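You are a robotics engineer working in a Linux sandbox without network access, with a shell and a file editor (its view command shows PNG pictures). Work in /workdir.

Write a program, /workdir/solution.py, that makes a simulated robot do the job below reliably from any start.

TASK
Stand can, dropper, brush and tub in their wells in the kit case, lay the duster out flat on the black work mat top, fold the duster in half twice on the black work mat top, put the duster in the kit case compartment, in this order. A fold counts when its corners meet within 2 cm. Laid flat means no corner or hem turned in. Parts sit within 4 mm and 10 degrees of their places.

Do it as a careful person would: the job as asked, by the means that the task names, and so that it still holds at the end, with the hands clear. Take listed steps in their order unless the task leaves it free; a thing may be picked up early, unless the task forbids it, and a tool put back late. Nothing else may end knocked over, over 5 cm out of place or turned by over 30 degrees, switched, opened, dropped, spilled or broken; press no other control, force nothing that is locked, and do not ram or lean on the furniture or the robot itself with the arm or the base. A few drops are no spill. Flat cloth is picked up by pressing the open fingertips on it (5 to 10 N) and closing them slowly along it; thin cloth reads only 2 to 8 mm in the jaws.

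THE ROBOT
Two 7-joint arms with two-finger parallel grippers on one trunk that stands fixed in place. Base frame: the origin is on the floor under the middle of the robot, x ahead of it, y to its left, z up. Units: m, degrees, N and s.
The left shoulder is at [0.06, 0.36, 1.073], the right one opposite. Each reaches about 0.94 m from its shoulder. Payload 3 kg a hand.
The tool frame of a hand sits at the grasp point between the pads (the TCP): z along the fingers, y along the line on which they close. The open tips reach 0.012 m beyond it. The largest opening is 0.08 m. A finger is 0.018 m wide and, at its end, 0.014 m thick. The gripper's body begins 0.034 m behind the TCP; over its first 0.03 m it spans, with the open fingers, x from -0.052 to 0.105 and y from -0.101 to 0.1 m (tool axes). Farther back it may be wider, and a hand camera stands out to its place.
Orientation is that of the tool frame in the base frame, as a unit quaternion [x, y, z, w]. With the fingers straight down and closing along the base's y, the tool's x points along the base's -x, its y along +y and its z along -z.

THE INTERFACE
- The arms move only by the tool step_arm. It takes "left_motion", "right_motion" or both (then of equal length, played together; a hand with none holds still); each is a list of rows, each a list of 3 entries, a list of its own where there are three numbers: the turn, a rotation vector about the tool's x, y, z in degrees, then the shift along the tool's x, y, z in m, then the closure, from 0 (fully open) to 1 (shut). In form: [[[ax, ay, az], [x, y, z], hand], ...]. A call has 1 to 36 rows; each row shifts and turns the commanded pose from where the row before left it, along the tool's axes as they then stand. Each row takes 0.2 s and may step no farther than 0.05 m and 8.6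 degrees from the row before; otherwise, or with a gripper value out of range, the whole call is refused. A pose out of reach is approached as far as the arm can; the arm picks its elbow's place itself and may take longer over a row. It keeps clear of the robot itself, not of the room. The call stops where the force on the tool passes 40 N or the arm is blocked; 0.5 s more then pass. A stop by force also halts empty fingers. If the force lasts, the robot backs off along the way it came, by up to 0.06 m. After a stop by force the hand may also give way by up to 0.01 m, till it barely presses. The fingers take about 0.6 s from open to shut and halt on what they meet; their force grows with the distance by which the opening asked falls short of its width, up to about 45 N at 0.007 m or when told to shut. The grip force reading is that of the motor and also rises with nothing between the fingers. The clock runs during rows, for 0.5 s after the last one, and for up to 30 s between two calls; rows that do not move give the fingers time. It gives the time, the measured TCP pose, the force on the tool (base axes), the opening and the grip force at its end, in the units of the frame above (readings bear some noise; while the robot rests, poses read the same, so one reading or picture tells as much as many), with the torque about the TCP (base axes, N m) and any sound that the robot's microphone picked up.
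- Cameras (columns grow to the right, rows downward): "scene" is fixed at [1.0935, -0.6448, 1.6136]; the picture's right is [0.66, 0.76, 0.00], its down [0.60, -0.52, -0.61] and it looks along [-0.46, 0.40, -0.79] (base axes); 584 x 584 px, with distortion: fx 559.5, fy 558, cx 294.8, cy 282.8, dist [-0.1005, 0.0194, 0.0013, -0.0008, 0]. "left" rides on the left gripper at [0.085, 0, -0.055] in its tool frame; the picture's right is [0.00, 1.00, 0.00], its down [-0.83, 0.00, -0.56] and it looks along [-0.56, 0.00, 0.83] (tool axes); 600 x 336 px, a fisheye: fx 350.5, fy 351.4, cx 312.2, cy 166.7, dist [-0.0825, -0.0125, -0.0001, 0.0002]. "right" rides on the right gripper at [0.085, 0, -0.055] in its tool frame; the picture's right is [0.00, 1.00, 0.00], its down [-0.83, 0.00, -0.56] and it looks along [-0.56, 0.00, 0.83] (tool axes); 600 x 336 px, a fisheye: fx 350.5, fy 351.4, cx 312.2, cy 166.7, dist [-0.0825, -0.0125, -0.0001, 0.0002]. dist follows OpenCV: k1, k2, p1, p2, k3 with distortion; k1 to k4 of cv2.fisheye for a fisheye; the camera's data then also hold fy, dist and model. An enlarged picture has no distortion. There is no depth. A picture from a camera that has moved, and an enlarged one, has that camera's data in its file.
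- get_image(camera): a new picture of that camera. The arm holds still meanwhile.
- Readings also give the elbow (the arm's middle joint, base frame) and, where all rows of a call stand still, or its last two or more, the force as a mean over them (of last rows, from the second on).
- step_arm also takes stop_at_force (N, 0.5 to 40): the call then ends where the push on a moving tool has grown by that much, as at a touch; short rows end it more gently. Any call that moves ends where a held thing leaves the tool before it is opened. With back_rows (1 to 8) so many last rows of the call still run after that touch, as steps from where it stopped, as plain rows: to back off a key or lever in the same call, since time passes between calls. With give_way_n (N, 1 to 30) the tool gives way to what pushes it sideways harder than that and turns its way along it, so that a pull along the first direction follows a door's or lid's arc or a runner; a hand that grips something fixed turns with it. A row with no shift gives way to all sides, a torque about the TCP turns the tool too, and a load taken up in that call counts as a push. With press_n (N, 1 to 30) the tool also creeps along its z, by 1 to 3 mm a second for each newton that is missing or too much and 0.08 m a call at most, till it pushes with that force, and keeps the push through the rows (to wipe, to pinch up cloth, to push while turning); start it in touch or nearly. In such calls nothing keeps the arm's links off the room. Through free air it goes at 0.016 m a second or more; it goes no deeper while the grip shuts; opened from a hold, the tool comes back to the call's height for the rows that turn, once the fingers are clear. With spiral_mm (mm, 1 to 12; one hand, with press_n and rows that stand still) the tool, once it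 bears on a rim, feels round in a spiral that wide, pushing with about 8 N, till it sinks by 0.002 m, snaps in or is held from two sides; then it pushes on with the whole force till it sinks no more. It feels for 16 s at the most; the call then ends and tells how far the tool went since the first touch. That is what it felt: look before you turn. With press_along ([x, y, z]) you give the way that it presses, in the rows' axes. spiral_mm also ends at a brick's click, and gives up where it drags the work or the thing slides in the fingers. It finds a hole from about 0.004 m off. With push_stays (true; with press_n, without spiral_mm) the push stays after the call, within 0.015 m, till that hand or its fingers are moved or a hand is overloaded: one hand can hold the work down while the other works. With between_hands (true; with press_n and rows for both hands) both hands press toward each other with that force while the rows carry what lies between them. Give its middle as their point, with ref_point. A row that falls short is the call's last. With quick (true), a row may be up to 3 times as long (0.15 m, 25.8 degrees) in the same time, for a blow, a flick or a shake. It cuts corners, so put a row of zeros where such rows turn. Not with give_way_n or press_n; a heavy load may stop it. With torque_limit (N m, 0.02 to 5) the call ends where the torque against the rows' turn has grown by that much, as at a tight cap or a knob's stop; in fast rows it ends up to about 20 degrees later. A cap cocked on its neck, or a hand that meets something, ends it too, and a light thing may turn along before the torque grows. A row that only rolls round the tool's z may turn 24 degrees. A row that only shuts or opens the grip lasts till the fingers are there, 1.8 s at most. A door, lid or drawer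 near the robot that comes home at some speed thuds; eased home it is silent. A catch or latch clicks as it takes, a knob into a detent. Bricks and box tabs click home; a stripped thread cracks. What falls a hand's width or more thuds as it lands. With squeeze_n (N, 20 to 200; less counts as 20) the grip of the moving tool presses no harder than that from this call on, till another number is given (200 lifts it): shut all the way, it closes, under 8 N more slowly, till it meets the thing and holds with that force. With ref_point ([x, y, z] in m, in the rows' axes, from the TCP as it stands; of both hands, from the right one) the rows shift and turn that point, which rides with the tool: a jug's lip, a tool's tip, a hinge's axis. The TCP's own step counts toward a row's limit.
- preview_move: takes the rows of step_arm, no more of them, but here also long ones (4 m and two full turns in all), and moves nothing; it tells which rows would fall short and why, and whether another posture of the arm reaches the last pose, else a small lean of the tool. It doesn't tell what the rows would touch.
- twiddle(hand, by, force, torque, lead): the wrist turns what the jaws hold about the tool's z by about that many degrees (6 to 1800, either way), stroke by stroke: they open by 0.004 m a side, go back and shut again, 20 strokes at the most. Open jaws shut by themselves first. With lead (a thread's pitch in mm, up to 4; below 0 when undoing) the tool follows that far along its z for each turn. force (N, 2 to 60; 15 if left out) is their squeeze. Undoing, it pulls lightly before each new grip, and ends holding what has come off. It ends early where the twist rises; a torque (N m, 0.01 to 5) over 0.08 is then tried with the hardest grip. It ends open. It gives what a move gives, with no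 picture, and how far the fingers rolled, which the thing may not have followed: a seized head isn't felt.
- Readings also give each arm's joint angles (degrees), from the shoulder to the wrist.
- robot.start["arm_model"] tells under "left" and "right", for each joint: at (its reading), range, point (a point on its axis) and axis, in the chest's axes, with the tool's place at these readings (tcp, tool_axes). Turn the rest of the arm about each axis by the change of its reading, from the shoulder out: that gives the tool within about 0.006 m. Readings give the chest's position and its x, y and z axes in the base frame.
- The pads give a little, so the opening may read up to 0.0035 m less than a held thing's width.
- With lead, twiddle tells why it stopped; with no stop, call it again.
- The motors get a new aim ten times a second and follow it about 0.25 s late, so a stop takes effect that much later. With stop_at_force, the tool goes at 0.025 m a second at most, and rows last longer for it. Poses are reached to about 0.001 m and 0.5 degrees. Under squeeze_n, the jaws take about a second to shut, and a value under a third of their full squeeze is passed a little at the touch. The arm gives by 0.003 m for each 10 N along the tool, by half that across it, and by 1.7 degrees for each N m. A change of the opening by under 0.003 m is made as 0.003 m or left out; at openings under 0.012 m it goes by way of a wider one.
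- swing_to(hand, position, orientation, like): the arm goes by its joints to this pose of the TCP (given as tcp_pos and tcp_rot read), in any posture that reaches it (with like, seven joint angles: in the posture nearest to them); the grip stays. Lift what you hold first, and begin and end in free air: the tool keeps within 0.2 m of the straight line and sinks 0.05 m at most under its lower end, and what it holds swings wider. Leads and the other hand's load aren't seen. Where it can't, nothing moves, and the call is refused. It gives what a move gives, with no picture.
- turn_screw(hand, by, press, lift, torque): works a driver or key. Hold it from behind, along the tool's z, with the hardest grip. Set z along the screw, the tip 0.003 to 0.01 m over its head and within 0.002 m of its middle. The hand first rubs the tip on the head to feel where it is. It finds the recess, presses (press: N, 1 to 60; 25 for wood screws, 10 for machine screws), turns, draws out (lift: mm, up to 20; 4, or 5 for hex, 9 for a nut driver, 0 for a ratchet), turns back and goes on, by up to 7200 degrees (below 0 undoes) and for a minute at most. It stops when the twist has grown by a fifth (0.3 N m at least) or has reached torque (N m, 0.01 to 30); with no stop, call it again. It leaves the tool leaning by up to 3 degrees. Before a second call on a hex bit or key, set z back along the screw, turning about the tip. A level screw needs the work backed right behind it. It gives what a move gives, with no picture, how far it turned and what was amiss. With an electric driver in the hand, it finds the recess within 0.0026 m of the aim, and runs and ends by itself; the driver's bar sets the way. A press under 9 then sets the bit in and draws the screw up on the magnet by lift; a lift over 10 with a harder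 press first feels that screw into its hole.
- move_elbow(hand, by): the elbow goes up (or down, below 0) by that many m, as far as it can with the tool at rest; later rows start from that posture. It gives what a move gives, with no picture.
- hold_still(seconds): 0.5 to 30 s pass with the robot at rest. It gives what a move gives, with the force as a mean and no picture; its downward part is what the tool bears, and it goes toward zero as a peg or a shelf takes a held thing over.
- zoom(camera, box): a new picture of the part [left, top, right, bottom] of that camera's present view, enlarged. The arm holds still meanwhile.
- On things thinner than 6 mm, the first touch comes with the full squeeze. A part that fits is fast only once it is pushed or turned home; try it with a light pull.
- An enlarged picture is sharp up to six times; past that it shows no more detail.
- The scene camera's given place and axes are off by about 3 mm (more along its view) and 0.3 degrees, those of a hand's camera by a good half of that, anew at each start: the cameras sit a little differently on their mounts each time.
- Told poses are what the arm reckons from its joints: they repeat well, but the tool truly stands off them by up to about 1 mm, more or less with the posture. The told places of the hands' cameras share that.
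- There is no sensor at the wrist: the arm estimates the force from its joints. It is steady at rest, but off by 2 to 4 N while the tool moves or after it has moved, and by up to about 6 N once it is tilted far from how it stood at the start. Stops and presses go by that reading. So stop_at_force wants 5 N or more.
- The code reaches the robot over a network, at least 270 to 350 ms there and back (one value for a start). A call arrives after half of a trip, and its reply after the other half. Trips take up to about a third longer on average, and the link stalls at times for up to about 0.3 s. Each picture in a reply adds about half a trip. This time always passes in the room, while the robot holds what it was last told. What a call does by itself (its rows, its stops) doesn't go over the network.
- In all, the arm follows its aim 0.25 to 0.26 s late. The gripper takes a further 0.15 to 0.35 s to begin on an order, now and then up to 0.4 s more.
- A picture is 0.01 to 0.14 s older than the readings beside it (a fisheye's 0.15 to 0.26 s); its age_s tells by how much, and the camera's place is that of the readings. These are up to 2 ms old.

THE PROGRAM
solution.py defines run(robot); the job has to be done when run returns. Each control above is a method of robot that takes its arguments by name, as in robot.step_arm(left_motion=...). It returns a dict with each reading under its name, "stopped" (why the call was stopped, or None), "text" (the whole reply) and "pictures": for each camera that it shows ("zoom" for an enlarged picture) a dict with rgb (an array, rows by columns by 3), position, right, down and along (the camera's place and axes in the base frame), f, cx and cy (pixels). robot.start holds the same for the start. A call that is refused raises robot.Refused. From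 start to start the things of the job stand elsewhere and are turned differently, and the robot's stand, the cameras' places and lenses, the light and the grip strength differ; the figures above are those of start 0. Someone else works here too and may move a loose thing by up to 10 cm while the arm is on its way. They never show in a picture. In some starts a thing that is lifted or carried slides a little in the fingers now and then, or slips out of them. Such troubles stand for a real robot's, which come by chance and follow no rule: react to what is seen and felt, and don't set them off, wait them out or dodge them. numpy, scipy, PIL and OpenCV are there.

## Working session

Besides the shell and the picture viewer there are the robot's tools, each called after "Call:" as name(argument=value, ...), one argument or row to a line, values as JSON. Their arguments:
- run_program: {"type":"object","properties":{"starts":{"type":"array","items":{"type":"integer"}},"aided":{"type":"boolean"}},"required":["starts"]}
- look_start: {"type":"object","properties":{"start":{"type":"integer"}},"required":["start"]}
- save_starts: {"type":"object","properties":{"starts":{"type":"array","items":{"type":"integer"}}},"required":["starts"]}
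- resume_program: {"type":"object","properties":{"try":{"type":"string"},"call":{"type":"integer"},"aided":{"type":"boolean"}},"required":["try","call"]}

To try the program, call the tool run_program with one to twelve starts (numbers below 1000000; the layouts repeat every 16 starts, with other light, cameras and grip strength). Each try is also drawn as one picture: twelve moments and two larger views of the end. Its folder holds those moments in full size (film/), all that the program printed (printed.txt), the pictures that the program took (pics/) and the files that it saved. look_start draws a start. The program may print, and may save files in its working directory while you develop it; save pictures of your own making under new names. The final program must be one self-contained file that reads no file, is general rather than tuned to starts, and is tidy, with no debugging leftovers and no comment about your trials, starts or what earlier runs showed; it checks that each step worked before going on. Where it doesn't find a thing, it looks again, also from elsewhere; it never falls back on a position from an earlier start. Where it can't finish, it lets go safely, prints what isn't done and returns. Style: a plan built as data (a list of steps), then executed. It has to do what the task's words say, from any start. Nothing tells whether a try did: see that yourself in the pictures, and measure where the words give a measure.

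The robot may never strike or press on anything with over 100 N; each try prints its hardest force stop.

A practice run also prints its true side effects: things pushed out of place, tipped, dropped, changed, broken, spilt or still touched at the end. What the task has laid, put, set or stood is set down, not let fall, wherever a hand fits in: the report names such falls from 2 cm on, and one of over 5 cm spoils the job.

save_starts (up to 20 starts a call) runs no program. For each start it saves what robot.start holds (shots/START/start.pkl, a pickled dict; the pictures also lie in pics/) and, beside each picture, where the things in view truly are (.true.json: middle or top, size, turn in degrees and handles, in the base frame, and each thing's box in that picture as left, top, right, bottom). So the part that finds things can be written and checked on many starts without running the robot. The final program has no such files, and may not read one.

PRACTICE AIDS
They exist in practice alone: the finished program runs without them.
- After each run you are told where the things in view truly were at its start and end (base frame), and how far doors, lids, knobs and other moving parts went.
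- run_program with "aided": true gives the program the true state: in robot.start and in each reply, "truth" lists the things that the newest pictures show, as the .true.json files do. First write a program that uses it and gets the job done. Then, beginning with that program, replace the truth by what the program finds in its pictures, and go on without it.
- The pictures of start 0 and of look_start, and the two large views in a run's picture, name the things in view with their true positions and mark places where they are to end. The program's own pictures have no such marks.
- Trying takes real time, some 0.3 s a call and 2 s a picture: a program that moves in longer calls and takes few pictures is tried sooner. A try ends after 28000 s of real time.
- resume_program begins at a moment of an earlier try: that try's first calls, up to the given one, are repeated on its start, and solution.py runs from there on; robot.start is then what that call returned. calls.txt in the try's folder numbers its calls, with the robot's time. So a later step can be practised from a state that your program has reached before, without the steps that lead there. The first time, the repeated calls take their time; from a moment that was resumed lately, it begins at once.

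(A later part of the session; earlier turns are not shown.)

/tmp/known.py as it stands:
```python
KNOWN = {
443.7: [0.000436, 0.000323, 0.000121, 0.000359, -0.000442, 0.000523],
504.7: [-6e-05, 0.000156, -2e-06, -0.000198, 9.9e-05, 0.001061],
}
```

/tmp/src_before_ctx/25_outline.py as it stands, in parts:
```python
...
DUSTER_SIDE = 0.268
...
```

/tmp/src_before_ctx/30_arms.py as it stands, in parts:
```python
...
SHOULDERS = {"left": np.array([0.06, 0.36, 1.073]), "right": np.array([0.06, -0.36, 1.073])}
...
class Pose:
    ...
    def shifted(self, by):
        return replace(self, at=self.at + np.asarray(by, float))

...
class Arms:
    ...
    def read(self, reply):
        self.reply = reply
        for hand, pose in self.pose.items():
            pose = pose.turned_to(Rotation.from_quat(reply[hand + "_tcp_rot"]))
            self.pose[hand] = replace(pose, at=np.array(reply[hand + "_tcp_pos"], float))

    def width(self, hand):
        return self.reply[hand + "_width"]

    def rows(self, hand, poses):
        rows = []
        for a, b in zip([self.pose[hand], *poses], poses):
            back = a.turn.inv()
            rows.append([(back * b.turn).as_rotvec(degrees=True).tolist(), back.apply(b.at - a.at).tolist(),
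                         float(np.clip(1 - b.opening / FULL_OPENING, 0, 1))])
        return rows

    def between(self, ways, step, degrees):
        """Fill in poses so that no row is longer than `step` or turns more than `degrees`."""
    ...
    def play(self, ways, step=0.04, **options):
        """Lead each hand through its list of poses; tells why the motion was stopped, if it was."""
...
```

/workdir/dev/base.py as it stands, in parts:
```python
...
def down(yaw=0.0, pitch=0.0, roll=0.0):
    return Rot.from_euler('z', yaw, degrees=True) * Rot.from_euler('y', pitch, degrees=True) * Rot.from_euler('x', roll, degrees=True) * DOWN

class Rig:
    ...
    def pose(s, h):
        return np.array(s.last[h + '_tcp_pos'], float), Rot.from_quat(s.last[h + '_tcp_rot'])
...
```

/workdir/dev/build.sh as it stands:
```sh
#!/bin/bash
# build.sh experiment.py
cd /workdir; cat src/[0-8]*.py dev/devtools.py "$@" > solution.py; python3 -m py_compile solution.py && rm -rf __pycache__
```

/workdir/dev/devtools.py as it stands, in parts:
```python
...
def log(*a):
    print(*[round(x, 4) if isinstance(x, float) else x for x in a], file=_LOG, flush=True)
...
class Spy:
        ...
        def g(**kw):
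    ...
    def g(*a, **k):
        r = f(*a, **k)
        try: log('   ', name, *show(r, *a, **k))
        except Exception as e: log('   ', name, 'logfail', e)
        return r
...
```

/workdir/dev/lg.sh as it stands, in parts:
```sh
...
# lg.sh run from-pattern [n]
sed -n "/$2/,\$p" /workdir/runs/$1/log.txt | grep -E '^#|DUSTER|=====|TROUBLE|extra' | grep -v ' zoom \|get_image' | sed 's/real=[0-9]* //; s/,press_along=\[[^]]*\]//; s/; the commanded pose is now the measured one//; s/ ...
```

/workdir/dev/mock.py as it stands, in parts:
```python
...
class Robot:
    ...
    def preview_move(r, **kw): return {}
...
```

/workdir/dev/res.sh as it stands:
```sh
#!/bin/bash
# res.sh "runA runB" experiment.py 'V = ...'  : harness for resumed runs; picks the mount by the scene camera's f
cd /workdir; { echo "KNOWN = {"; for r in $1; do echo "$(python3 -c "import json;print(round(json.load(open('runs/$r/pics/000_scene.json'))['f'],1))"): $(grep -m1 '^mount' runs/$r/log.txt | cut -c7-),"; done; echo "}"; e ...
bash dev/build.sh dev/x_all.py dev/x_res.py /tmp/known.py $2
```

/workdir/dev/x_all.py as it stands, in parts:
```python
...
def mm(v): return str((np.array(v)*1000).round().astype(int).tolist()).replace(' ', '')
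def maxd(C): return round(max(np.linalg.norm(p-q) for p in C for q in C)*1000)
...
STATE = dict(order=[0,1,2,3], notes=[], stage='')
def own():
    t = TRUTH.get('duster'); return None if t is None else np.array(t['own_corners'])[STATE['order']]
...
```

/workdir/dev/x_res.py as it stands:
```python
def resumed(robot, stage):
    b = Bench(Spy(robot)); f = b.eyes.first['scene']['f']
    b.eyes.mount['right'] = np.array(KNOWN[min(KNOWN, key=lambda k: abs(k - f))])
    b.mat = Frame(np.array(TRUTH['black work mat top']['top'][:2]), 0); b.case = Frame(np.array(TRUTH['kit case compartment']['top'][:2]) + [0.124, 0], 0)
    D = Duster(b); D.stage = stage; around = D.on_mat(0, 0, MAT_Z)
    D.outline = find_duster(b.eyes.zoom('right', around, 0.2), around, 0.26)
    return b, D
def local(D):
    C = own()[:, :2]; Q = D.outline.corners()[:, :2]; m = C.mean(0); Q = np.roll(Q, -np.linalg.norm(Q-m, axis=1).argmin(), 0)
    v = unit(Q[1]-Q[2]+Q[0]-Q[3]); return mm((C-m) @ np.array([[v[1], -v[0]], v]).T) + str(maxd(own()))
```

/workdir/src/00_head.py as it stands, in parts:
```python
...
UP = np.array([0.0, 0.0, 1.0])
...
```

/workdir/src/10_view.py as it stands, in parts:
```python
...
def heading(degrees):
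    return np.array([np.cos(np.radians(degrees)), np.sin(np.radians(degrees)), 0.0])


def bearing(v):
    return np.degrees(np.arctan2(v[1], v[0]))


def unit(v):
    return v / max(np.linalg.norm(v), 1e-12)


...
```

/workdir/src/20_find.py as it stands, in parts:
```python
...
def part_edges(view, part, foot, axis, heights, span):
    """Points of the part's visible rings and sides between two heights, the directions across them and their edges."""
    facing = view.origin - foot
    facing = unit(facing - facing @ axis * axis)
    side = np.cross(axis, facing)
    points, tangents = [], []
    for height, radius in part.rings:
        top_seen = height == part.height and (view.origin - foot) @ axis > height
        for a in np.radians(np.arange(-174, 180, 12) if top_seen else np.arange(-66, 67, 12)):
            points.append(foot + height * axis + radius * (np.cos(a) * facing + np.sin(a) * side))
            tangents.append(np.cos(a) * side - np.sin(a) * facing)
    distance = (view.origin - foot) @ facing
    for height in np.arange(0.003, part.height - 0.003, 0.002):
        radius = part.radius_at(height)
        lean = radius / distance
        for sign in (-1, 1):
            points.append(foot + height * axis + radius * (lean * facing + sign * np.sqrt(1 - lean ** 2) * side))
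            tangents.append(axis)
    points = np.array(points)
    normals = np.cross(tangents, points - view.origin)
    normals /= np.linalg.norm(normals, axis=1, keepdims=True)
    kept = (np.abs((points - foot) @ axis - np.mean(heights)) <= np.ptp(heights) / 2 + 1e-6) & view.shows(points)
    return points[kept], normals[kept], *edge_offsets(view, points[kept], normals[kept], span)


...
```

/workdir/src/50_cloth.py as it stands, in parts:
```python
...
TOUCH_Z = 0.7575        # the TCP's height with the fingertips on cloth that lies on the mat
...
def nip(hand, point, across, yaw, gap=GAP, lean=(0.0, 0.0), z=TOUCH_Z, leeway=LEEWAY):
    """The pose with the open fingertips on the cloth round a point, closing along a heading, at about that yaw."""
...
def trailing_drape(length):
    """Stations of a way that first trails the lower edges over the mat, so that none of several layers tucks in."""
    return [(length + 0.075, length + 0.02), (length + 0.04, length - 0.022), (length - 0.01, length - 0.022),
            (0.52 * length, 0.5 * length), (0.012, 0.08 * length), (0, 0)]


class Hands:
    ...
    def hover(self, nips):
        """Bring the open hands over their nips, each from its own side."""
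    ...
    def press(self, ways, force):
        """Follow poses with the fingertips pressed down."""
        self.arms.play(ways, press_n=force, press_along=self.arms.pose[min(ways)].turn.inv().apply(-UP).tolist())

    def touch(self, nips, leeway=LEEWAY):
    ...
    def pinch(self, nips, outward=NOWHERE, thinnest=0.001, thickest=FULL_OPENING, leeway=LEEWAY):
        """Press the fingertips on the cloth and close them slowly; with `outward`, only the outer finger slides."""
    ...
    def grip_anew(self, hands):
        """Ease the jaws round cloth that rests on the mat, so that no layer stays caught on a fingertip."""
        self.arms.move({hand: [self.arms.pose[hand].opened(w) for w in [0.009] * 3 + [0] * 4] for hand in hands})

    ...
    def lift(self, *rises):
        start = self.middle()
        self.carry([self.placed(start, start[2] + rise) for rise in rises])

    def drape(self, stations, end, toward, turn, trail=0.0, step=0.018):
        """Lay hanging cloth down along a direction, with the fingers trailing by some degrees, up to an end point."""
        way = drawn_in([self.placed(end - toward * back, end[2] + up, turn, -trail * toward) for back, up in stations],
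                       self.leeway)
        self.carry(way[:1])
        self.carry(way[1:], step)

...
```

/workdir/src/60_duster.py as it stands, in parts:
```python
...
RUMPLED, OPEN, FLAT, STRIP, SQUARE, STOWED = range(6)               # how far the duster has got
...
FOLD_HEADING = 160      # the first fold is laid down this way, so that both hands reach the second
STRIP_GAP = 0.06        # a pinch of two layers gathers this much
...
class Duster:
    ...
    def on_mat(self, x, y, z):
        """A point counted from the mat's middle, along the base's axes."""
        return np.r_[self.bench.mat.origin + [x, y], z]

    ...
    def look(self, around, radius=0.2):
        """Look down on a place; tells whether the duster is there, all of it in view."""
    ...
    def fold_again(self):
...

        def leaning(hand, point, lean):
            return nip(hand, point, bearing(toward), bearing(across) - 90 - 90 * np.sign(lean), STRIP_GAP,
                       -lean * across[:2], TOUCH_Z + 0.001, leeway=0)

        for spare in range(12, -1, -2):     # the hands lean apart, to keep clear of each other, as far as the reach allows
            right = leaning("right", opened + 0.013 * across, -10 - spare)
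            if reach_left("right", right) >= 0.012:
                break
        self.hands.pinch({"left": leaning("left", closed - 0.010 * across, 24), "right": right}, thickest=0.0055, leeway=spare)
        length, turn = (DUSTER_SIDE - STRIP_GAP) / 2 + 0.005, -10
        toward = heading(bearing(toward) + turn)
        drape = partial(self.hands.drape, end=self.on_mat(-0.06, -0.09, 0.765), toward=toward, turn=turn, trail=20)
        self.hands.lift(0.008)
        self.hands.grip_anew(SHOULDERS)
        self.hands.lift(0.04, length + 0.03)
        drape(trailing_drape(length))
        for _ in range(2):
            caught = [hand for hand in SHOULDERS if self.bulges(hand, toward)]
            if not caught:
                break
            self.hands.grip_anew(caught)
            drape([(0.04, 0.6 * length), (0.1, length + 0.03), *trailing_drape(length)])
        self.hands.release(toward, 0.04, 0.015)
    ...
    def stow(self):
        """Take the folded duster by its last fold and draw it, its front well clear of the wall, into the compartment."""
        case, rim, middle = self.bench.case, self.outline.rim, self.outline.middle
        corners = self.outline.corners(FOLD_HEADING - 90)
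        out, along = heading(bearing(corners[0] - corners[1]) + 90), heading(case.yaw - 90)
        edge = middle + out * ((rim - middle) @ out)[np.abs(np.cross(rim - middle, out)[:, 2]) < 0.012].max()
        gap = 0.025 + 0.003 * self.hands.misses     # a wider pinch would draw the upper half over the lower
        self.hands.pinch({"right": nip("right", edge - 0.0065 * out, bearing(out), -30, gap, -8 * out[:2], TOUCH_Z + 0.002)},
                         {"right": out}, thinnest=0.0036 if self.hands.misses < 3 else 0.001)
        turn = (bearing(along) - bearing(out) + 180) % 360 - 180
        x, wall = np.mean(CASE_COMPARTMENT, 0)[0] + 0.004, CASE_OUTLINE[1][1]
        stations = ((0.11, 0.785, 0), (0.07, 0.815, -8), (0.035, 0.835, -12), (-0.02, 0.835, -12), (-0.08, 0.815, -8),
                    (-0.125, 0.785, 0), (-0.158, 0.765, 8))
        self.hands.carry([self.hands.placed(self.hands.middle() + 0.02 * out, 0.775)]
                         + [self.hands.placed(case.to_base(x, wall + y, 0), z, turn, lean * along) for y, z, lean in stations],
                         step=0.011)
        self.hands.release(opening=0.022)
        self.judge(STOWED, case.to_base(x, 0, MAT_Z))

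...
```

View /tmp/m.png

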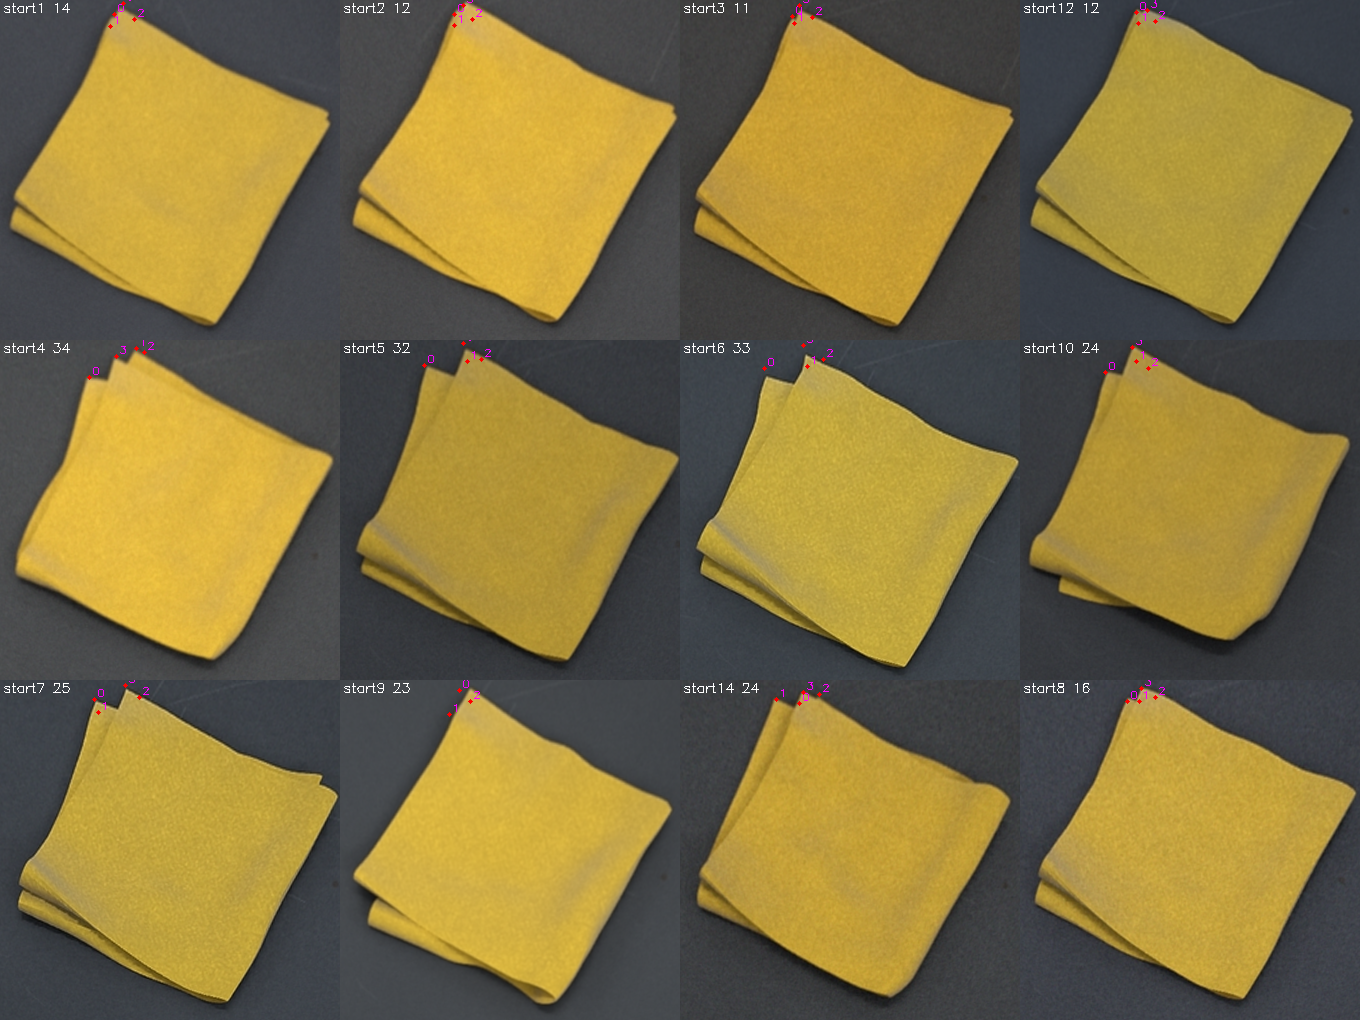

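```bash
cd /workdir; cat > dev/t_f4.py <<'EOF'
import sys,re,json,glob,numpy as np,cv2
ims=[]
for run in sys.argv[1:]:
    L=open(f'/workdir/runs/{run}/log.txt').read().splitlines()
    a=[i for i,l in enumerate(L) if l.startswith('===== fold the duster again')][0]
    ws=[]
    for l in L[a:]:
        if 'JUDGE' in l: break
        w=re.findall(r' w([\d.]+) g([\d.]+)',l)
        if len(w)==2 and float(w[0][0])<0.012: ws.append('/'.join('%.1f'%(float(x[0])*1e3) for x in w))
    print(run[4:],*ws)
    n=sum(1 for l in L[:a] if 'get_image camera=right' in l); m=sum(1 for l in L[:a] if 'get_image camera=left' in l)
    R=sorted(glob.glob(f'/workdir/runs/{run}/pics/*_right.png')); Lf=sorted(glob.glob(f'/workdir/runs/{run}/pics/*_left.png'))
    R=[f for f in R if not f.endswith('000_right.png')]; Lf=[f for f in Lf if not f.endswith('000_left.png')]
    row=[cv2.imread(f)[60:336,150:470] for f in (Lf[m],R[n],Lf[m+1],R[n+1])]
    cv2.putText(row[0],run[4:],(3,14),0,0.5,(255,0,255),1); ims.append(np.hstack(row))
cv2.imwrite('/tmp/m.png',np.vstack(ims[:5]))
EOF
python3 dev/t_f4.py 068_start{2,5,7,9,14,1,3,12,4,6,10,8}
```

```text
start2 3.9/8.1 3.9/5.0 4.1/5.0 3.9/5.0 3.9/5.0 3.9/5.0 4.1/5.0
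start5 3.7/4.1 3.7/4.1 3.6/4.1 3.6/4.1 3.6/4.1 3.6/4.1 3.7/4.3
start7 3.8/6.0 3.8/3.6 3.8/3.6 3.6/3.6 3.6/3.6 3.6/3.6 3.8/3.6
start9 3.8/5.0 3.4/5.0 3.4/4.9 3.4/4.9 3.4/4.9 3.4/4.7 3.4/4.9
start14 3.2/8.8 3.2/3.6 3.6/3.8 3.6/3.6 3.6/3.6 3.6/3.6 3.6/3.8
start1 3.4/7.4 3.4/4.9 3.8/4.6 3.8/4.6 3.8/4.6 3.8/4.6 4.0/4.6
start3 3.8/4.8 3.8/4.8 3.8/5.1 3.8/5.1 3.8/5.1 3.5/4.8 3.8/5.1
start12 3.9/4.5 3.9/4.5 3.6/4.8 3.6/4.8 3.6/4.8 3.6/4.8 3.6/4.8
start4 10.6/4.3 3.6/4.1 4.3/4.3 4.3/4.1 4.3/4.1 4.3/4.1 3.6/4.1
start6 3.6/3.9 3.6/3.9 3.3/3.6 3.3/3.6 3.3/3.6 3.3/3.6 3.3/3.6
start10 3.6/8.7 3.6/4.2 3.4/4.0 3.4/4.0 3.4/4.0 3.4/4.0 3.4/4.2
start8 3.5/3.7 3.5/3.7 3.7/3.7 3.7/3.7 3.7/3.7 3.5/3.7 3.5/3.7
```

View /tmp/m.png

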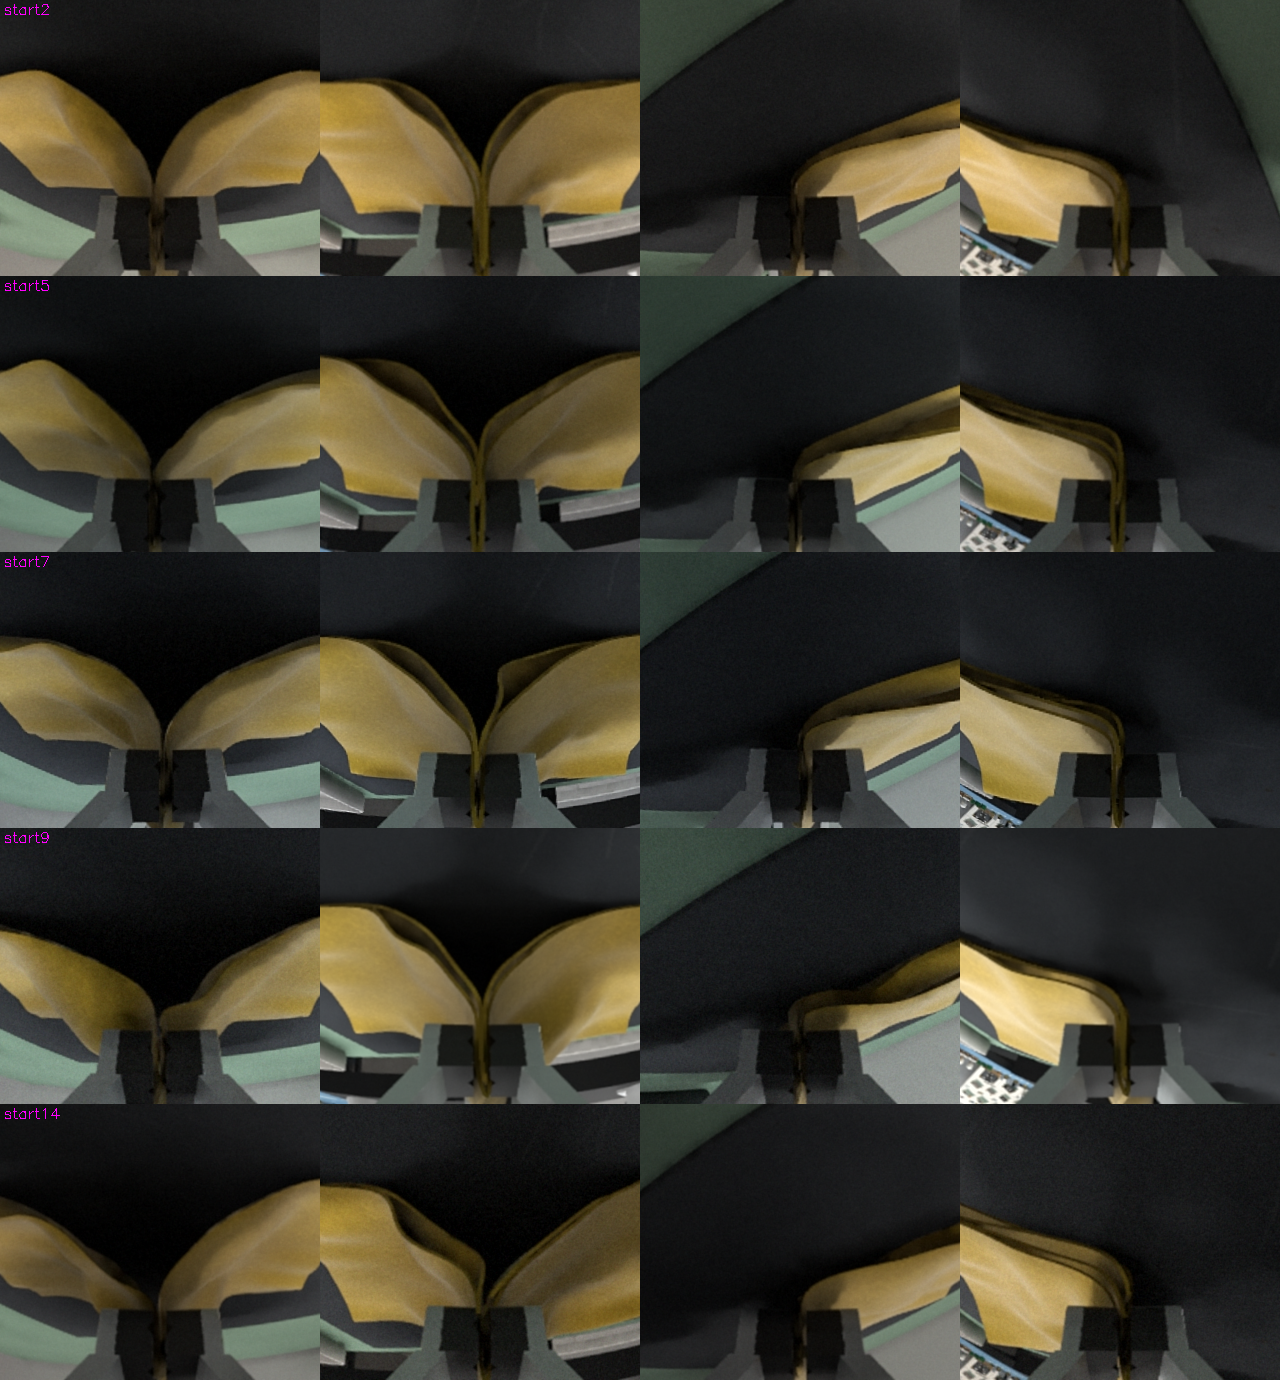

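```bash
cd /workdir; ls runs/068_start5; for r in $(ls runs | awk -F_ '$1>=24 && $1<=65 && $1!=38 && $1!=41'); do echo "$r $(tail -1 runs/$r/printed.txt 2>/dev/null | cut -c1-130)"; done | head -70; grep -n "0\.013\|inset\|V\[" dev/x_f[2-9].py | cut -c1-170 | head -30
```

```text
calls.txt
film
film.png
log.txt
pics
printed.txt
solution.py
024_start6 FAIL Trouble('gave up')
024_start9 parts ok
025_start20 FAIL Trouble('the duster is not in the left hand')
025_start24 FAIL Trouble('stopped in row 6 (right hand): the held thing left the tool; the commanded pose is now the measured one')
025_start4 FAIL Trouble('the duster is not in the right hand')
025_start8 FAIL Trouble('the duster is not in the right hand')
026_start4 FAIL Trouble('stopped in row 2 (left hand): the arm was blocked (arm near the other arm); the commanded pose is now the measured o
026_start8 FAIL Trouble('stopped in row 8 (left hand): the arm was blocked (arm near the other arm); the commanded pose is now the measured o
027_start4 0.04 0.026 2.2@11 7.9@3|4.6@0 5.0@0|1.9@24 2.2@24 261 [101. 102.]
027_start8 0.04 0.018 2.2@37 2.5@34|2.0@44 2.5@44|2.0@44 2.5@44 245 [87. 89.]
028_start1 FAIL Trouble('gave up')
028_start13 end [[-9,12],[23,-12],[10,-11],[-23,12]] 52 0.312 0.777 2.2@22
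028_start2 FAIL AttributeError("'NoneType' object has no attribute 'middle'")
028_start6 FAIL Trouble('gave up')
028_start8 end [[26,67],[55,63],[-28,-64],[-52,-66]] 173 0.315 0.786 2.5@17
028_start9 FAIL Trouble('the left arm fell short') 2.3@24/2.3@16
029_start8 0.04 13 0.7 [-2,-9,-8,1] 4.3@36
030_start13 [1, 2] [12,0] -2 0.1 z0.7570 F-0.1 hand[10,-6,-1] [[0,0],[0,0],[0,0],[0,0]]
031_start13 0.045 -0.002 10 [[8,4],[7,4],[8,5],[7,4]] [[68,18],[56,12],[57,14],[58,11]] [[64,20],[56,12],[56,14],[57,10]] 10.1@15
032_start20 share 0.955
032_start24 share 0.952
032_start36 share 0.979
032_start4 share 0.955
032_start40 share 0.927
032_start52 share 0.9
032_start56 share 0.996
032_start8 share 0.968
033_start20 FAIL Trouble('the left arm fell short') 7.7@27/9.0@37
033_start24 end [[-7,4],[0,8],[5,-4],[2,-8]] 16 0.251 0.769 7.9@29
033_start36 end [[-8,14],[-8,14],[6,-20],[10,-6]] 37 0.258 0.776 3.1@39
033_start4 end [[-16,7],[-10,13],[5,-3],[20,-16]] 43 0.276 0.767 3.1@24
033_start40 end [[-5,4],[-6,14],[1,3],[9,-20]] 38 0.274 0.764 7.2@22
033_start8 end [[-20,32],[-20,44],[16,-25],[24,-50]] 104 0.306 0.772 8.5@29
034_start20 end [[-13,23],[19,3],[-6,-33],[-1,6]] 57 0.285 0.764 8.5@28
034_start24 end [[-3,2],[2,8],[3,-4],[-1,-6]] 13 0.256 0.768 6.9@22
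034_start36 FAIL Trouble('the right arm fell short') 2.8@31/4.2@39
034_start4 FAIL Trouble('the left arm fell short') 8.4@24/5.3@24
034_start40 FAIL Trouble('the left arm fell short') 4.5@32/8.4@28
034_start8 end [[-8,6],[12,9],[-1,-19],[-5,6]] 31 0.266 0.771 4.7@4
035_start20   done [[4,5],[4,-1],[8,-23],[-15,19]] 48 0.257
035_start24   done [[-6,5],[-3,-1],[1,-7],[8,3]] 14 0.26
035_start36   done [[-13,7],[3,-1],[5,-6],[4,0]] 22 0.249
035_start4   done [[-2,2],[-2,-1],[2,-4],[2,3]] 8 0.247
035_start40   done [[-11,10],[1,-1],[6,-7],[4,-2]] 24 0.248
035_start8   done [[12,6],[11,3],[-5,-31],[-18,22]] 54 0.282
036_start20 B 56 [-2,1]  15.7@0/15.7@1 [[2,44],[4,-46],[-4,-71],[-2,74]] [[7,-8],[-1,-14],[1,-32],[13,16]]
036_start24 B 56 [3,-1]  3.4@39/2.5@38 [[0,51],[-2,-53],[2,-80],[0,82]] [[3,11],[-6,-57],[-10,-84],[6,22]]
036_start36 A 68 [0,1] 4.2@35/5.9@39 4.2@34/7.3@12 [[-3,67],[-3,-86],[3,-91],[3,110]] [[1,44],[-13,-44],[-4,-41],[12,63]]
036_start4 B 68 [-2,-3]  15.6@0/15.8@2 [[2,6],[10,6],[-10,-87],[-2,75]] [[-9,-6],[1,-6],[-9,-44],[20,-10]]
036_start40 B 56 [-2,1]  5.4@0/5.7@32 [[4,62],[-9,-67],[9,-83],[-4,88]] [[-1,24],[-16,-19],[10,-36],[-14,48]]
036_start8 A 56 [0,0] 3.2@37/7.5@35 3.2@38/7.3@9 [[-2,37],[1,-50],[-1,-81],[2,93]] [[6,18],[4,-15],[4,-42],[5,76]]
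037_start1 end0 160:..... 150:....c 140:....c 130:....c
039_start2 {'mode': 'hang'} [[4,2],[2,-6],[-6,2],[0,2]]11 [[13,-16],[-5,5],[-12,15],[4,-4]]40 5 0.274
040_start2 {'gap': 0.029} [[4,2],[2,-6],[-6,2],[0,2]]11 [[6,1],[-1,-5],[-7,1],[1,3]]13 5 0.263
042_start14 ['row 1 (row 1: the arm would meet the other arm; short by 0.146 m and 0']
043_start9 [[9,1],[3,-7],[-7,1],[-5,5]]16 [[9,1],[1,-5],[-6,-2],[-4,6]]15 5 0.264
044_start9 [[9,1],[3,-7],[-7,1],[-5,5]]16 [[9,0],[2,-5],[-6,-3],[-5,7]]16 5 0.264
045_start9 [[9,1],[3,-7],[-7,1],[-5,5]]16 [[8,2],[1,-6],[-6,-2],[-4,6]]15 5 0.261
046_start9 [[9,1],[3,-7],[-7,1],[-5,5]]16 [[10,0],[1,-3],[-7,-2],[-5,6]]17 5 0.263
047_start6 [[7,2],[-2,-5],[-6,2],[1,2]]13 [[9,2],[-4,-4],[-5,-1],[1,3]]15 5 0.257
048_start6 [[7,2],[-2,-5],[-6,2],[1,2]]13 [[7,1],[-2,-3],[-5,-2],[0,3]]13 5 0.26
049_start2 [[4,2],[2,-6],[-6,2],[0,2]]11 [[6,0],[0,-4],[-6,1],[1,3]]12 5 0.264
050_start12 [39.6, 40.2] [[1,2],[1,-7],[-12,4],[9,1]]21 4
051_start12 <run_path>.Trouble: stopped in row 15 (left hand): the force on the tool passed its limit at 40 N (the readings are from after the
052_start12 free [[110,11,1],[92,14,1],[73,25,1],[107,19,1]] 39
053_start7 free [[107,8,1],[104,6,1],[84,19,1],[106,11,2]] 26
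054_start12 1 [[112,11,1],[96,12,2],[70,5,1],[114,16,1]] 45
055_start7 1 [[112,11,1],[108,7,1],[88,19,1],[112,14,1]] 24
056_start7 hang [15,-10,-25,22] 48; {} [5,-8,-27,16] 45; {lean:20} [5,-12,-29,12] 42; {} [8,-7,-27,16] 43; {apart:-0.008} [12,-8,-27,13] 41; 
057_start12 hang [22,1,-31,25] 57; {} [14,-9,-33,16] 51; {lean:20} [10,-12,-34,11] 49; {} [16,-6,-28,17] 47; {apart:-0.008} [22,0,-27,23] 51; 
dev/x_f2.py:28:        middle = (corners[2] + corners[3]) / 2 + across * 0.066 - toward*V['bias']
dev/x_f2.py:29:        H.pinch({hand: nip(hand, middle + side * half * across, bearing(toward), bearing(across) - 90 - side * 90, V['gap'], -side * 22 * across[:2], TOUCH
dev/x_f2.py:33:        H.press({h: [A.pose[h].opened(w) for w in [0, 0, *np.linspace(0.01, V['gap'], 11), V['gap']]] for h in SHOULDERS}, 6); H.held = {}; H.rise(SHOULDER
dev/x_f2.py:40:    L = (DUSTER_SIDE - V['gap']) / 2 + 0.005
dev/x_f2.py:41:    H.held = {h: H.held[h].shifted(s*V['spread']*across) for h, s in (('left', 1), ('right', -1))}
dev/x_f2.py:46:    for n, (name, trail) in enumerate(V['drapes']):
dev/x_f2.py:61:        print(V['gap'], V['spread'])
dev/x_f3.py:10:        at = {'left': m + (closed0[0]-0.010)*across + (closed0[1]-off[0])*toward, 'right': m + 0.013*across - off[1]*toward}
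dev/x_f4.py:8:        if 'st' in V: stations = V['st'](length)
dev/x_f4.py:20:    if 'posture' in V: V['posture'](b)
dev/x_f5.py:10:    STATE['order'] = V['order']
dev/x_f5.py:14:        for k, (name, trail, step) in enumerate(V['list']):
dev/x_f6.py:4:    H.held = dict(A.pose); STATE['order'] = V['order'][list(KNOWN).index(min(KNOWN, key=lambda k: abs(k - f)))]
dev/x_f6.py:10:    V['release'](H, toward); show('free')
dev/x_f7.py:9:    H.held = dict(A.pose); STATE['order'] = V['order'][list(KNOWN).index(min(KNOWN, key=lambda k: abs(k - f)))]; H.leeway = 0
dev/x_f7.py:17:    for k, (name, extra) in enumerate(V['list']):
dev/x_f8.py:4:    H.held = dict(A.pose); STATE['order'] = V['order'][list(KNOWN).index(min(KNOWN, key=lambda k: abs(k - f)))]; H.leeway = 0
dev/x_f8.py:15:    for op in V['ops']:
dev/x_f9.py:4:    H.held = dict(A.pose); STATE['order'] = V['order'][list(KNOWN).index(min(KNOWN, key=lambda k: abs(k - f)))]; H.leeway = 0
dev/x_f9.py:12:    H.carry([H.placed(end - 0.004 * toward, end[2] + V['up'], 0, V['lean'] * toward)]); show('upright')
dev/x_f9.py:13:    A.play({'right': [A.pose['right'].opened(V['w'])] * 3}); show('open')
```

```bash
cd /workdir; cat > dev/t_f5.py <<'EOF'
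import sys,json,numpy as np,re,ast
for run in sys.argv[1:]:
    L=open(f'/workdir/runs/{run}/log.txt').read().splitlines()
    R=[json.loads(l[4:]) for l in L if l.startswith('REC')]
    s=[r for r in R if r.get('aim')==3 and r['got']==3]; l=[r for r in R if r['tag']=='lift' and 'again' in r['stage']]; d=[r for r in R if r.get('aim')==4]
    if not (s and l and d): continue
    k=R.index(d[0]); s=[r for r in s if R.index(r)<k][-1]; l=[r for r in l if R.index(r)<k][-1]; d=d[0]
    a=np.array(l['left'])-l['right']; a[2]=0; a/=np.linalg.norm(a); t=np.cross([0,0,1],a); o=np.array(l['right'])
    f=lambda C,u:((np.array(C)-o)@u*1e3).round().astype(int).tolist()
    C=np.array(d['C']); Q=np.array(d['Q']); Q=np.roll(Q,-np.linalg.norm(Q-C.mean(0),axis=1).argmin(),0)
    t2=np.array([t[0]*np.cos(-.1745)-t[1]*np.sin(-.1745),t[0]*np.sin(-.1745)+t[1]*np.cos(-.1745),0]); a2=np.cross(t2,[0,0,1])
    g=lambda u:((C-C[3])@u*1e3).round().astype(int).tolist()
    print(run, 'strip',f(s['C'],t),f(s['C'],a),'lift',f(l['C'],t),f(l['C'],a),'end',g(t2),g(a2),round(max(np.linalg.norm(p-q) for p in C for q in C)*1e3))
EOF
python3 dev/t_f5.py 068_start{1,2,3,12,8,4,5,6,10,7,9,14} 041_start{5,6,9,11,15,7,12} 038_start{0,2,3} | sed 's/, /,/g; s/_start/./'
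```

```text
068.1 strip [-133,135,134,-135] [-8,-2,-6,-14] lift [-90,88,86,-92] [-9,-4,-8,-14] end [-2,0,10,0] [8,15,5,0] 15
068.2 strip [-133,136,134,-135] [-8,-1,-3,-15] lift [-88,87,84,-89] [-6,-7,-9,-12] end [-2,1,8,0] [7,12,5,0] 12
068.3 strip [-134,136,134,-135] [-7,-2,-5,-14] lift [-92,92,90,-93] [-6,-6,-9,-12] end [-1,2,9,0] [7,10,3,0] 11
068.12 strip [-132,137,134,-132] [-8,0,-2,-12] lift [-93,91,89,-92] [-6,-3,-6,-10] end [-5,-1,7,0] [4,9,3,0] 12
068.8 strip [-133,136,136,-134] [-5,-3,-4,-11] lift [-96,92,91,-96] [-2,-6,-9,-10] end [-4,2,9,0] [10,7,1,0] 16
068.4 strip [-131,138,137,-132] [-8,1,-1,-15] lift [-97,79,76,-94] [0,-28,-30,-10] end [-8,8,13,0] [17,-8,-9,0] 34
068.5 strip [-135,134,133,-136] [-7,-3,-6,-16] lift [-103,92,90,-97] [-1,-8,-12,-16] end [-14,6,13,0] [21,8,3,0] 32
068.6 strip [-134,132,133,-137] [-7,-3,-7,-14] lift [-99,92,93,-95] [-2,-4,-8,-13] end [-14,7,13,0] [22,10,2,0] 33
068.10 strip [-132,135,135,-134] [-7,0,-1,-15] lift [-97,87,85,-94] [1,-13,-15,-9] end [-7,5,14,0] [19,6,6,0] 24
068.7 strip [-129,140,137,-132] [-11,2,-2,-16] lift [-102,99,91,-94] [-1,2,-6,-13] end [-12,-7,10,0] [15,20,3,0] 25
068.9 strip [-135,135,132,-136] [-9,1,-3,-16] lift [-91,90,88,-93] [-6,-1,-7,-13] end [0,1,8,0] [9,23,12,0] 23
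068.14 strip [-131,138,136,-134] [-7,3,0,-13] lift [-85,107,91,-87] [-8,-2,-14,-13] end [1,-12,9,0] [6,10,-3,0] 24
041.5 strip [-134,135,134,-136] [-8,-3,-8,-13] lift [-94,93,93,-96] [-8,-2,-7,-14] end [2,3,10,0] [5,12,3,0] 13
041.6 strip [-133,136,134,-136] [-9,-3,-4,-17] lift [-93,95,94,-95] [-10,-4,-6,-16] end [1,2,8,0] [6,13,8,0] 13
041.9 strip [-140,128,127,-134] [0,-4,-8,-14] lift [-101,91,92,-97] [1,-1,-5,-11] end [-4,0,7,0] [13,16,5,0] 16
041.11 strip [-134,135,135,-136] [-10,-5,-8,-15] lift [-95,93,91,-95] [-7,-7,-9,-14] end [-3,3,9,0] [9,10,4,0] 13
041.15 strip [-133,135,135,-134] [-3,-3,-4,-10] lift [-97,94,93,-96] [-2,-1,-4,-9] end [-3,1,9,0] [9,11,3,0] 13
041.7 strip [-131,138,134,-134] [-8,-2,-7,-10] lift [-94,97,94,-97] [-8,-2,-7,-9] end [-1,3,22,0] [3,5,-8,0] 25
041.12 strip [-128,141,136,-132] [-11,5,-1,-17] lift [-95,96,93,-96] [-9,-4,-9,-14] end [-3,14,33,0] [8,6,-6,0] 38
038.0 strip [-136,132,132,-137] [-8,-4,-6,-14] lift [-97,93,92,-97] [-7,-4,-8,-13] end [-5,-1,8,0] [8,14,4,0] 14
038.2 strip [-134,135,133,-134] [-5,-2,-4,-11] lift [-95,95,93,-96] [-6,-1,-5,-11] end [0,1,8,0] [4,11,2,0] 11
038.3 strip [-133,137,135,-135] [-7,-3,-6,-12] lift [-95,93,90,-98] [-5,-6,-8,-9] end [3,3,11,0] [4,10,6,0] 13
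```

```bash
cd /workdir; cat dev/order.py; cat dev/x_pv.py | head -30; for s in 4 5 6 7 9 10 14; do echo $s $(grep -m1 '===== fold the duster again' runs/068_start$s/log.txt | awk '{print $NF}') $(python3 dev/order.py 068_start$s); done; sed -n '/===== fold the duster again/,$p' runs/068_start5/log.txt | grep '^#' | head -8 | sed 's/real=[0-9]* //; s/ J\[[^]]*\]//g; s/0\.\([0-9]\)/.\1/g; s/, /,/g' | cut -c1-220
```

```text
import sys,re,numpy as np,json
def order(run):
    o=None
    for l in open(f'/workdir/runs/{run}/log.txt'):
        if 'JUDGE 2' in l:
            C=np.array(eval(re.search(r"'own_corners': (\[\[.*?\]\])",l).group(1))); o=[int(np.argmax(C[:, :2] @ d)) for d in ((-1,1), (-1,-1), (1,-1), (1,1))]
        if '===== fold the duster again' in l: return o
print(order(sys.argv[1]))
def run(robot):
    b = Bench(Spy(robot)); A = b.arms
    def pair(c, Hd, lr, ll, trail, z, sp=0.112):
        ac, t = heading(Hd), heading(Hd+90); c = np.r_[c, z]
        return {'left': Pose(c+sp/2*ac, Hd-180, (-ll*ac - trail*t)[:2], 0.06), 'right': Pose(c-sp/2*ac, Hd, (lr*ac - trail*t)[:2], 0.06)}
    P = pair([0.68,-0.15], 150, 22, 22, 0, 0.95, 0.2)
    A.move({h: [A.pose[h].raised_to(1.0), p] for h, p in P.items()}, step=0.048)
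    def ok(P):
        W = A.between({h: [p] for h, p in P.items()}, 0.1, 20)
        r = A.robot.preview_move(**{h+'_motion': A.rows(h, w) for h, w in W.items()}); t = ' '.join(str(v) for k, v in r.items() if 'fall short' in k)
        log(t)
        return '.' if not t else 'c' if 'other arm' in t or 'meet' in t else 'r' if 'reach' in t else '?'
    for name, c, z, trail in (('pinch1', (0.729,-0.14), 0.76, 0), ('start1', (0.765,-0.085), 0.89, 20), ('end1', (0.71,-0.22), 0.765, 10), ('start4', (0.74,-0.085), 0.89, 20), ('end0', (0.66,-0.27), 0.765, 15)):
        print(name, *[f'{Hd}:' + ''.join(ok(pair(c, Hd, lr, 25, trail, z)) for lr in (18, 14, 10, 6, 0)) for Hd in (160, 150, 140, 130)])
4 137 [3, 2, 1, 0]
5 140 [3, 2, 1, 0]
6 175 [3, 2, 1, 0]
7 133 [3, 2, 1, 0]
9 131 [3, 2, 1, 0]
10 129 [3, 2, 1, 0]
14 129 [3, 2, 1, 0]
#141 t=297.0 l27,r27   | l [.6316,-.114,.7834] F[.7,1.7,.5] w.0605 g.1 | r [.7434,-.1517,.7829] F[-.3,-2.0,.2] w.0593 g.0
#142 t=299.4 l4,r4,stop_at_force=7   | l [.6333,-.1144,.7609] F[-.4,.9,.4] w.0597 g.0 | r [.7417,-.1494,.7616] F[-1.3,-2.2,-.9] w.0593 g.1
#143 t=307.0 l18,r18,press_n=7,press_along=[.40748463619407643,.0036863133366336343,.9132046223929035]   | l [.634,-.1145,.7586] F[.0,1.3,7.1] w.0037 g23.0 | r [.7429,-.1491,.759] F[-2.4,-3.5,7.1] w.0041 g24.7
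#144 t=308.0 l1,r1   | l [.6332,-.114,.7625] F[1.2,1.3,-.5] w.0037 g23.2 | r [.742,-.1487,.7628] F[-.5,-1.8,-1.0] w.0041 g25.2
#145 t=316.3 l7,r7   | l [.6333,-.114,.7626] F[.5,1.2,-.3] w.0036 g25.3 | r [.7422,-.1489,.7625] F[-.3,-1.8,-.3] w.0041 g19.2
#146 t=317.5 l2,r2   | l [.6342,-.1143,.7984] F[.4,1.1,-1.4] w.0036 g25.1 | r [.7422,-.1491,.7985] F[-.2,-1.1,-1.4] w.0041 g19.9
#147 get_image camera=left
#148 get_image camera=right
```

```bash
cd /workdir; cat > dev/x_g1.py <<'EOF'
def run(robot):
    b, D = resumed(robot, STRIP); A = b.arms; H = D.hands; STATE['order'] = [3, 2, 1, 0]
    corners = D.outline.corners(FOLD_HEADING + 180)
    closed, opened = corners[:2].mean(0), corners[2:].mean(0)
    toward = unit(corners[2] - corners[3]); across = np.cross(toward, UP)
    def leaning(hand, point, lean, side):
        return nip(hand, point, bearing(toward), bearing(across) - 90 - 90 * side, V.get('gap', STRIP_GAP), -side * lean * across[:2], TOUCH_Z + 0.001, leeway=0)
    def both(il, ll, ir, lr): return {'left': leaning('left', closed - il * across, ll, 1), 'right': leaning('right', opened + ir * across, lr, -1)}
    def show(tag):
        for c in SHOULDERS: b.eyes.look(c)
        C = own(); t = unit(np.cross(UP, A.pose['left'].at - A.pose['right'].at)); a = np.cross(t, UP)
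        if tag == 'lift': print(tag, mm((C - A.pose['right'].at) @ t), mm((C - A.pose['right'].at) @ a), [round(A.width(h) * 1e3, 1) for h in SHOULDERS], end=' ')
        else: print(tag, mm((C - C[3]) @ t), mm((C - C[3]) @ a), maxd(C), end=' ')
    if V.get('probe'):
        H.hover({h: p.shifted(0.03 * UP) for h, p in both(0, 24, 0, 24).items()})
        def ok(P):
            W = A.between({h: [p] for h, p in P.items()}, 0.1, 20)
            r = A.robot.preview_move(**{h+'_motion': A.rows(h, w) for h, w in W.items()}); t = ' '.join(str(v) for k, v in r.items() if 'fall short' in k)
            return '.' if not t else 'c' if 'other arm' in t or 'meet' in t else 'r' if 'reach' in t else '?'
        print(round(np.linalg.norm(closed - opened), 3), *[f"{ll}/{ir}:" + ''.join(ok(both(0.01, ll, ir / 1000, lr)) for lr in (14, 10, 7, 4, 0)) for ll in (25, 15) for ir in (9, 13, 17, 21)])
    H.pinch(both(*V['nips']), thickest=0.0055, leeway=0)
    length, turn = (DUSTER_SIDE - V.get('gap', STRIP_GAP)) / 2 + 0.005, -10
    toward = heading(bearing(toward) + turn)
    if V.get('early'): H.lift(0.008); H.grip_anew(SHOULDERS)
    H.lift(0.04); show('lift'); H.lift(length + 0.03)
    H.drape(trailing_drape(length), end=D.on_mat(-0.06, -0.09, 0.765), toward=toward, turn=turn, trail=20); show('end')
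EOF
cat > dev/g.sh <<'EOF'
#!/bin/bash
cd /workdir; bash dev/res.sh "068_start4 068_start5 068_start6 068_start7 068_start9 068_start10 068_start14" dev/$1.py "V = $2"
EOF
bash dev/g.sh x_g1 "dict(probe=1, nips=(0.010, 24, 0.013, 10))"; grep -A9 KNOWN /tmp/known.py | cut -c1-30
```

```text
KNOWN = {
498.4: [0.000101, 0.000164, -2
717.9: [0.000106, 0.000726, 3e
553.0: [-0.000183, 0.000372, 7
416.1: [0.000243, 0.000516, -1
522.0: [-0.000373, 0.000352, 0
675.0: [-6.1e-05, 0.000411, 7.
708.1: [-4.5e-05, 0.000502, 5.
}
V = dict(probe=1, nips=(0.010,
```

Call:
resume_program(
  try="068_start7",
  call=133,
  aided=true,
)

```text
start 7: the program ran to its end; ended at 354 s after 57 calls; force stops 0; side effects: ck duster is still touched; picture: runs/069_start7/film.png
truly, at the start (base frame, m): spray can middle [0.898, -0.437, 0.794], turned -59.0 degrees; oil dropper middle [0.555, -0.325, 0.777], turned 127.0 degrees; dusting brush middle [0.614, -0.372, 0.785], turned -38.0 degrees; swab tub middle [0.821, -0.338, 0.779], turned 123.0 degrees; duster middle [0.67, 0.126, 0.756], its own corners [[0.59, 0.221, 0.746], [0.562, 0.039, 0.745], [0.772, 0.032, 0.745], [0.782, 0.213, 0.745]], 54% lying open; black work mat top top [0.73, -0.145, 0.742], turned -90.0 degrees; kit case compartment top [0.675, -0.517, 0.744], turned -90.0 degrees; rag dish middle [0.672, 0.126, 0.751], turned -92.0 degrees; thick lens middle [0.718, 0.36, 0.85], turned -90.0 degrees; reflector cup middle [0.718, 0.36, 0.833], turned -90.0 degrees; lantern head middle [0.718, 0.36, 0.825], turned -90.0 degrees; new battery middle [0.62, 0.288, 0.771], turned -82.0 degrees; lantern body middle [0.718, 0.36, 0.769], turned -90.0 degrees; scrap tray middle [0.862, 0.26, 0.755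], turned -90.0 degrees; kit case middle [0.71, -0.517, 0.757], turned -90.0 degrees
truly, at the end (base frame, m): spray can middle [0.799, -0.446, 0.798], turned -58.0 degrees; oil dropper middle [0.8, -0.491, 0.781], turned -173.0 degrees; dusting brush middle [0.8, -0.532, 0.789], turned -5.0 degrees; swab tub middle [0.8, -0.587, 0.783], turned 152.0 degrees; duster middle [0.695, -0.195, 0.749], its own corners [[0.785, -0.164, 0.744], [0.776, -0.175, 0.743], [0.774, -0.162, 0.744], [0.78, -0.163, 0.744]], 24% lying open; black work mat top top [0.73, -0.145, 0.742], turned -90.0 degrees; kit case compartment top [0.676, -0.517, 0.744], turned -90.0 degrees; kit case middle [0.711, -0.518, 0.757], turned -90.0 degrees; rag dish middle [0.672, 0.126, 0.751], turned -92.0 degrees
0.128 25/9:....c 25/13:....c 25/17:....c 25/21:....c 15/9:.cccc 15/13:ccccc 15/17:ccccc 15/21:ccccc
lift [-90,92,89,-92] [-14,-10,-13,-20] [3.8, 4.4] end [1,3,14,0] [5,11,3,0] 14
```

```bash
cd /workdir; python3 - <<'EOF'
p='src/60_duster.py'; s=open(p).read()
a=s.index("        def leaning(hand, point, lean):"); b=s.index("        length, turn = (DUSTER_SIDE - STRIP_GAP)")
s=s[:a]+'''        # The hands lean apart to clear each other; the right one little, so that its fingertips press both layers.
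        self.hands.pinch({hand: nip(hand, point, bearing(toward), bearing(across) - 90 - 90 * np.sign(lean), STRIP_GAP,
                                    -lean * across[:2], TOUCH_Z + 0.001, leeway=0)
                          for hand, point, lean in (("left", closed - 0.010 * across, 24.5), ("right", opened + 0.013 * across, -6))},
                         thickest=0.0055, leeway=0)
'''+s[b:]
s=s.replace('''        self.hands.lift(0.008)
        self.hands.grip_anew(SHOULDERS)
''','')
s=s.replace('''        gap = 0.025 + 0.003 * self.hands.misses     # a wider pinch would draw the upper half over the lower
        self.hands.pinch({"right": nip("right", edge - 0.0065 * out, bearing(out), -30, gap, -8 * out[:2], TOUCH_Z + 0.002)},
                         {"right": out}, thinnest=0.0036 if self.hands.misses < 3 else 0.001)
''','''        gap = 0.025 + 0.006 * self.hands.misses     # a wider pinch would draw the upper half over the lower
        self.hands.pinch({"right": nip("right", edge + (0.006 - gap / 2) * out, bearing(out), -30, gap, -8 * out[:2], TOUCH_Z + 0.002)},
                         {"right": out}, thinnest=0.001 if self.hands.misses else 0.003)
''')
open(p,'w').write(s)
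p='src/50_cloth.py'; s=open(p).read()
s=s.replace('''        self.arms.play(ways, press_n=force, press_along=self.arms.pose[min(ways)].turn.inv().apply(-UP).tolist())
''','''        down = unit(sum(self.arms.pose[hand].turn.inv().apply(-UP) for hand in ways))
        self.arms.play(ways, press_n=force, press_along=down.tolist())
''')
open(p,'w').write(s)
p='src/20_find.py'; s=open(p).read()
s=s.replace("lean = radius / distance","lean = radius / max(distance, radius)")
open(p,'w').write(s)
EOF
python3 dev/mock2.py 1 2>&1 | tail -5; bash dev/build.sh dev/x_all.py
```

```text
open_out 1
lay_flat 2
fold_once 3
fold_again 4
stow 5
```

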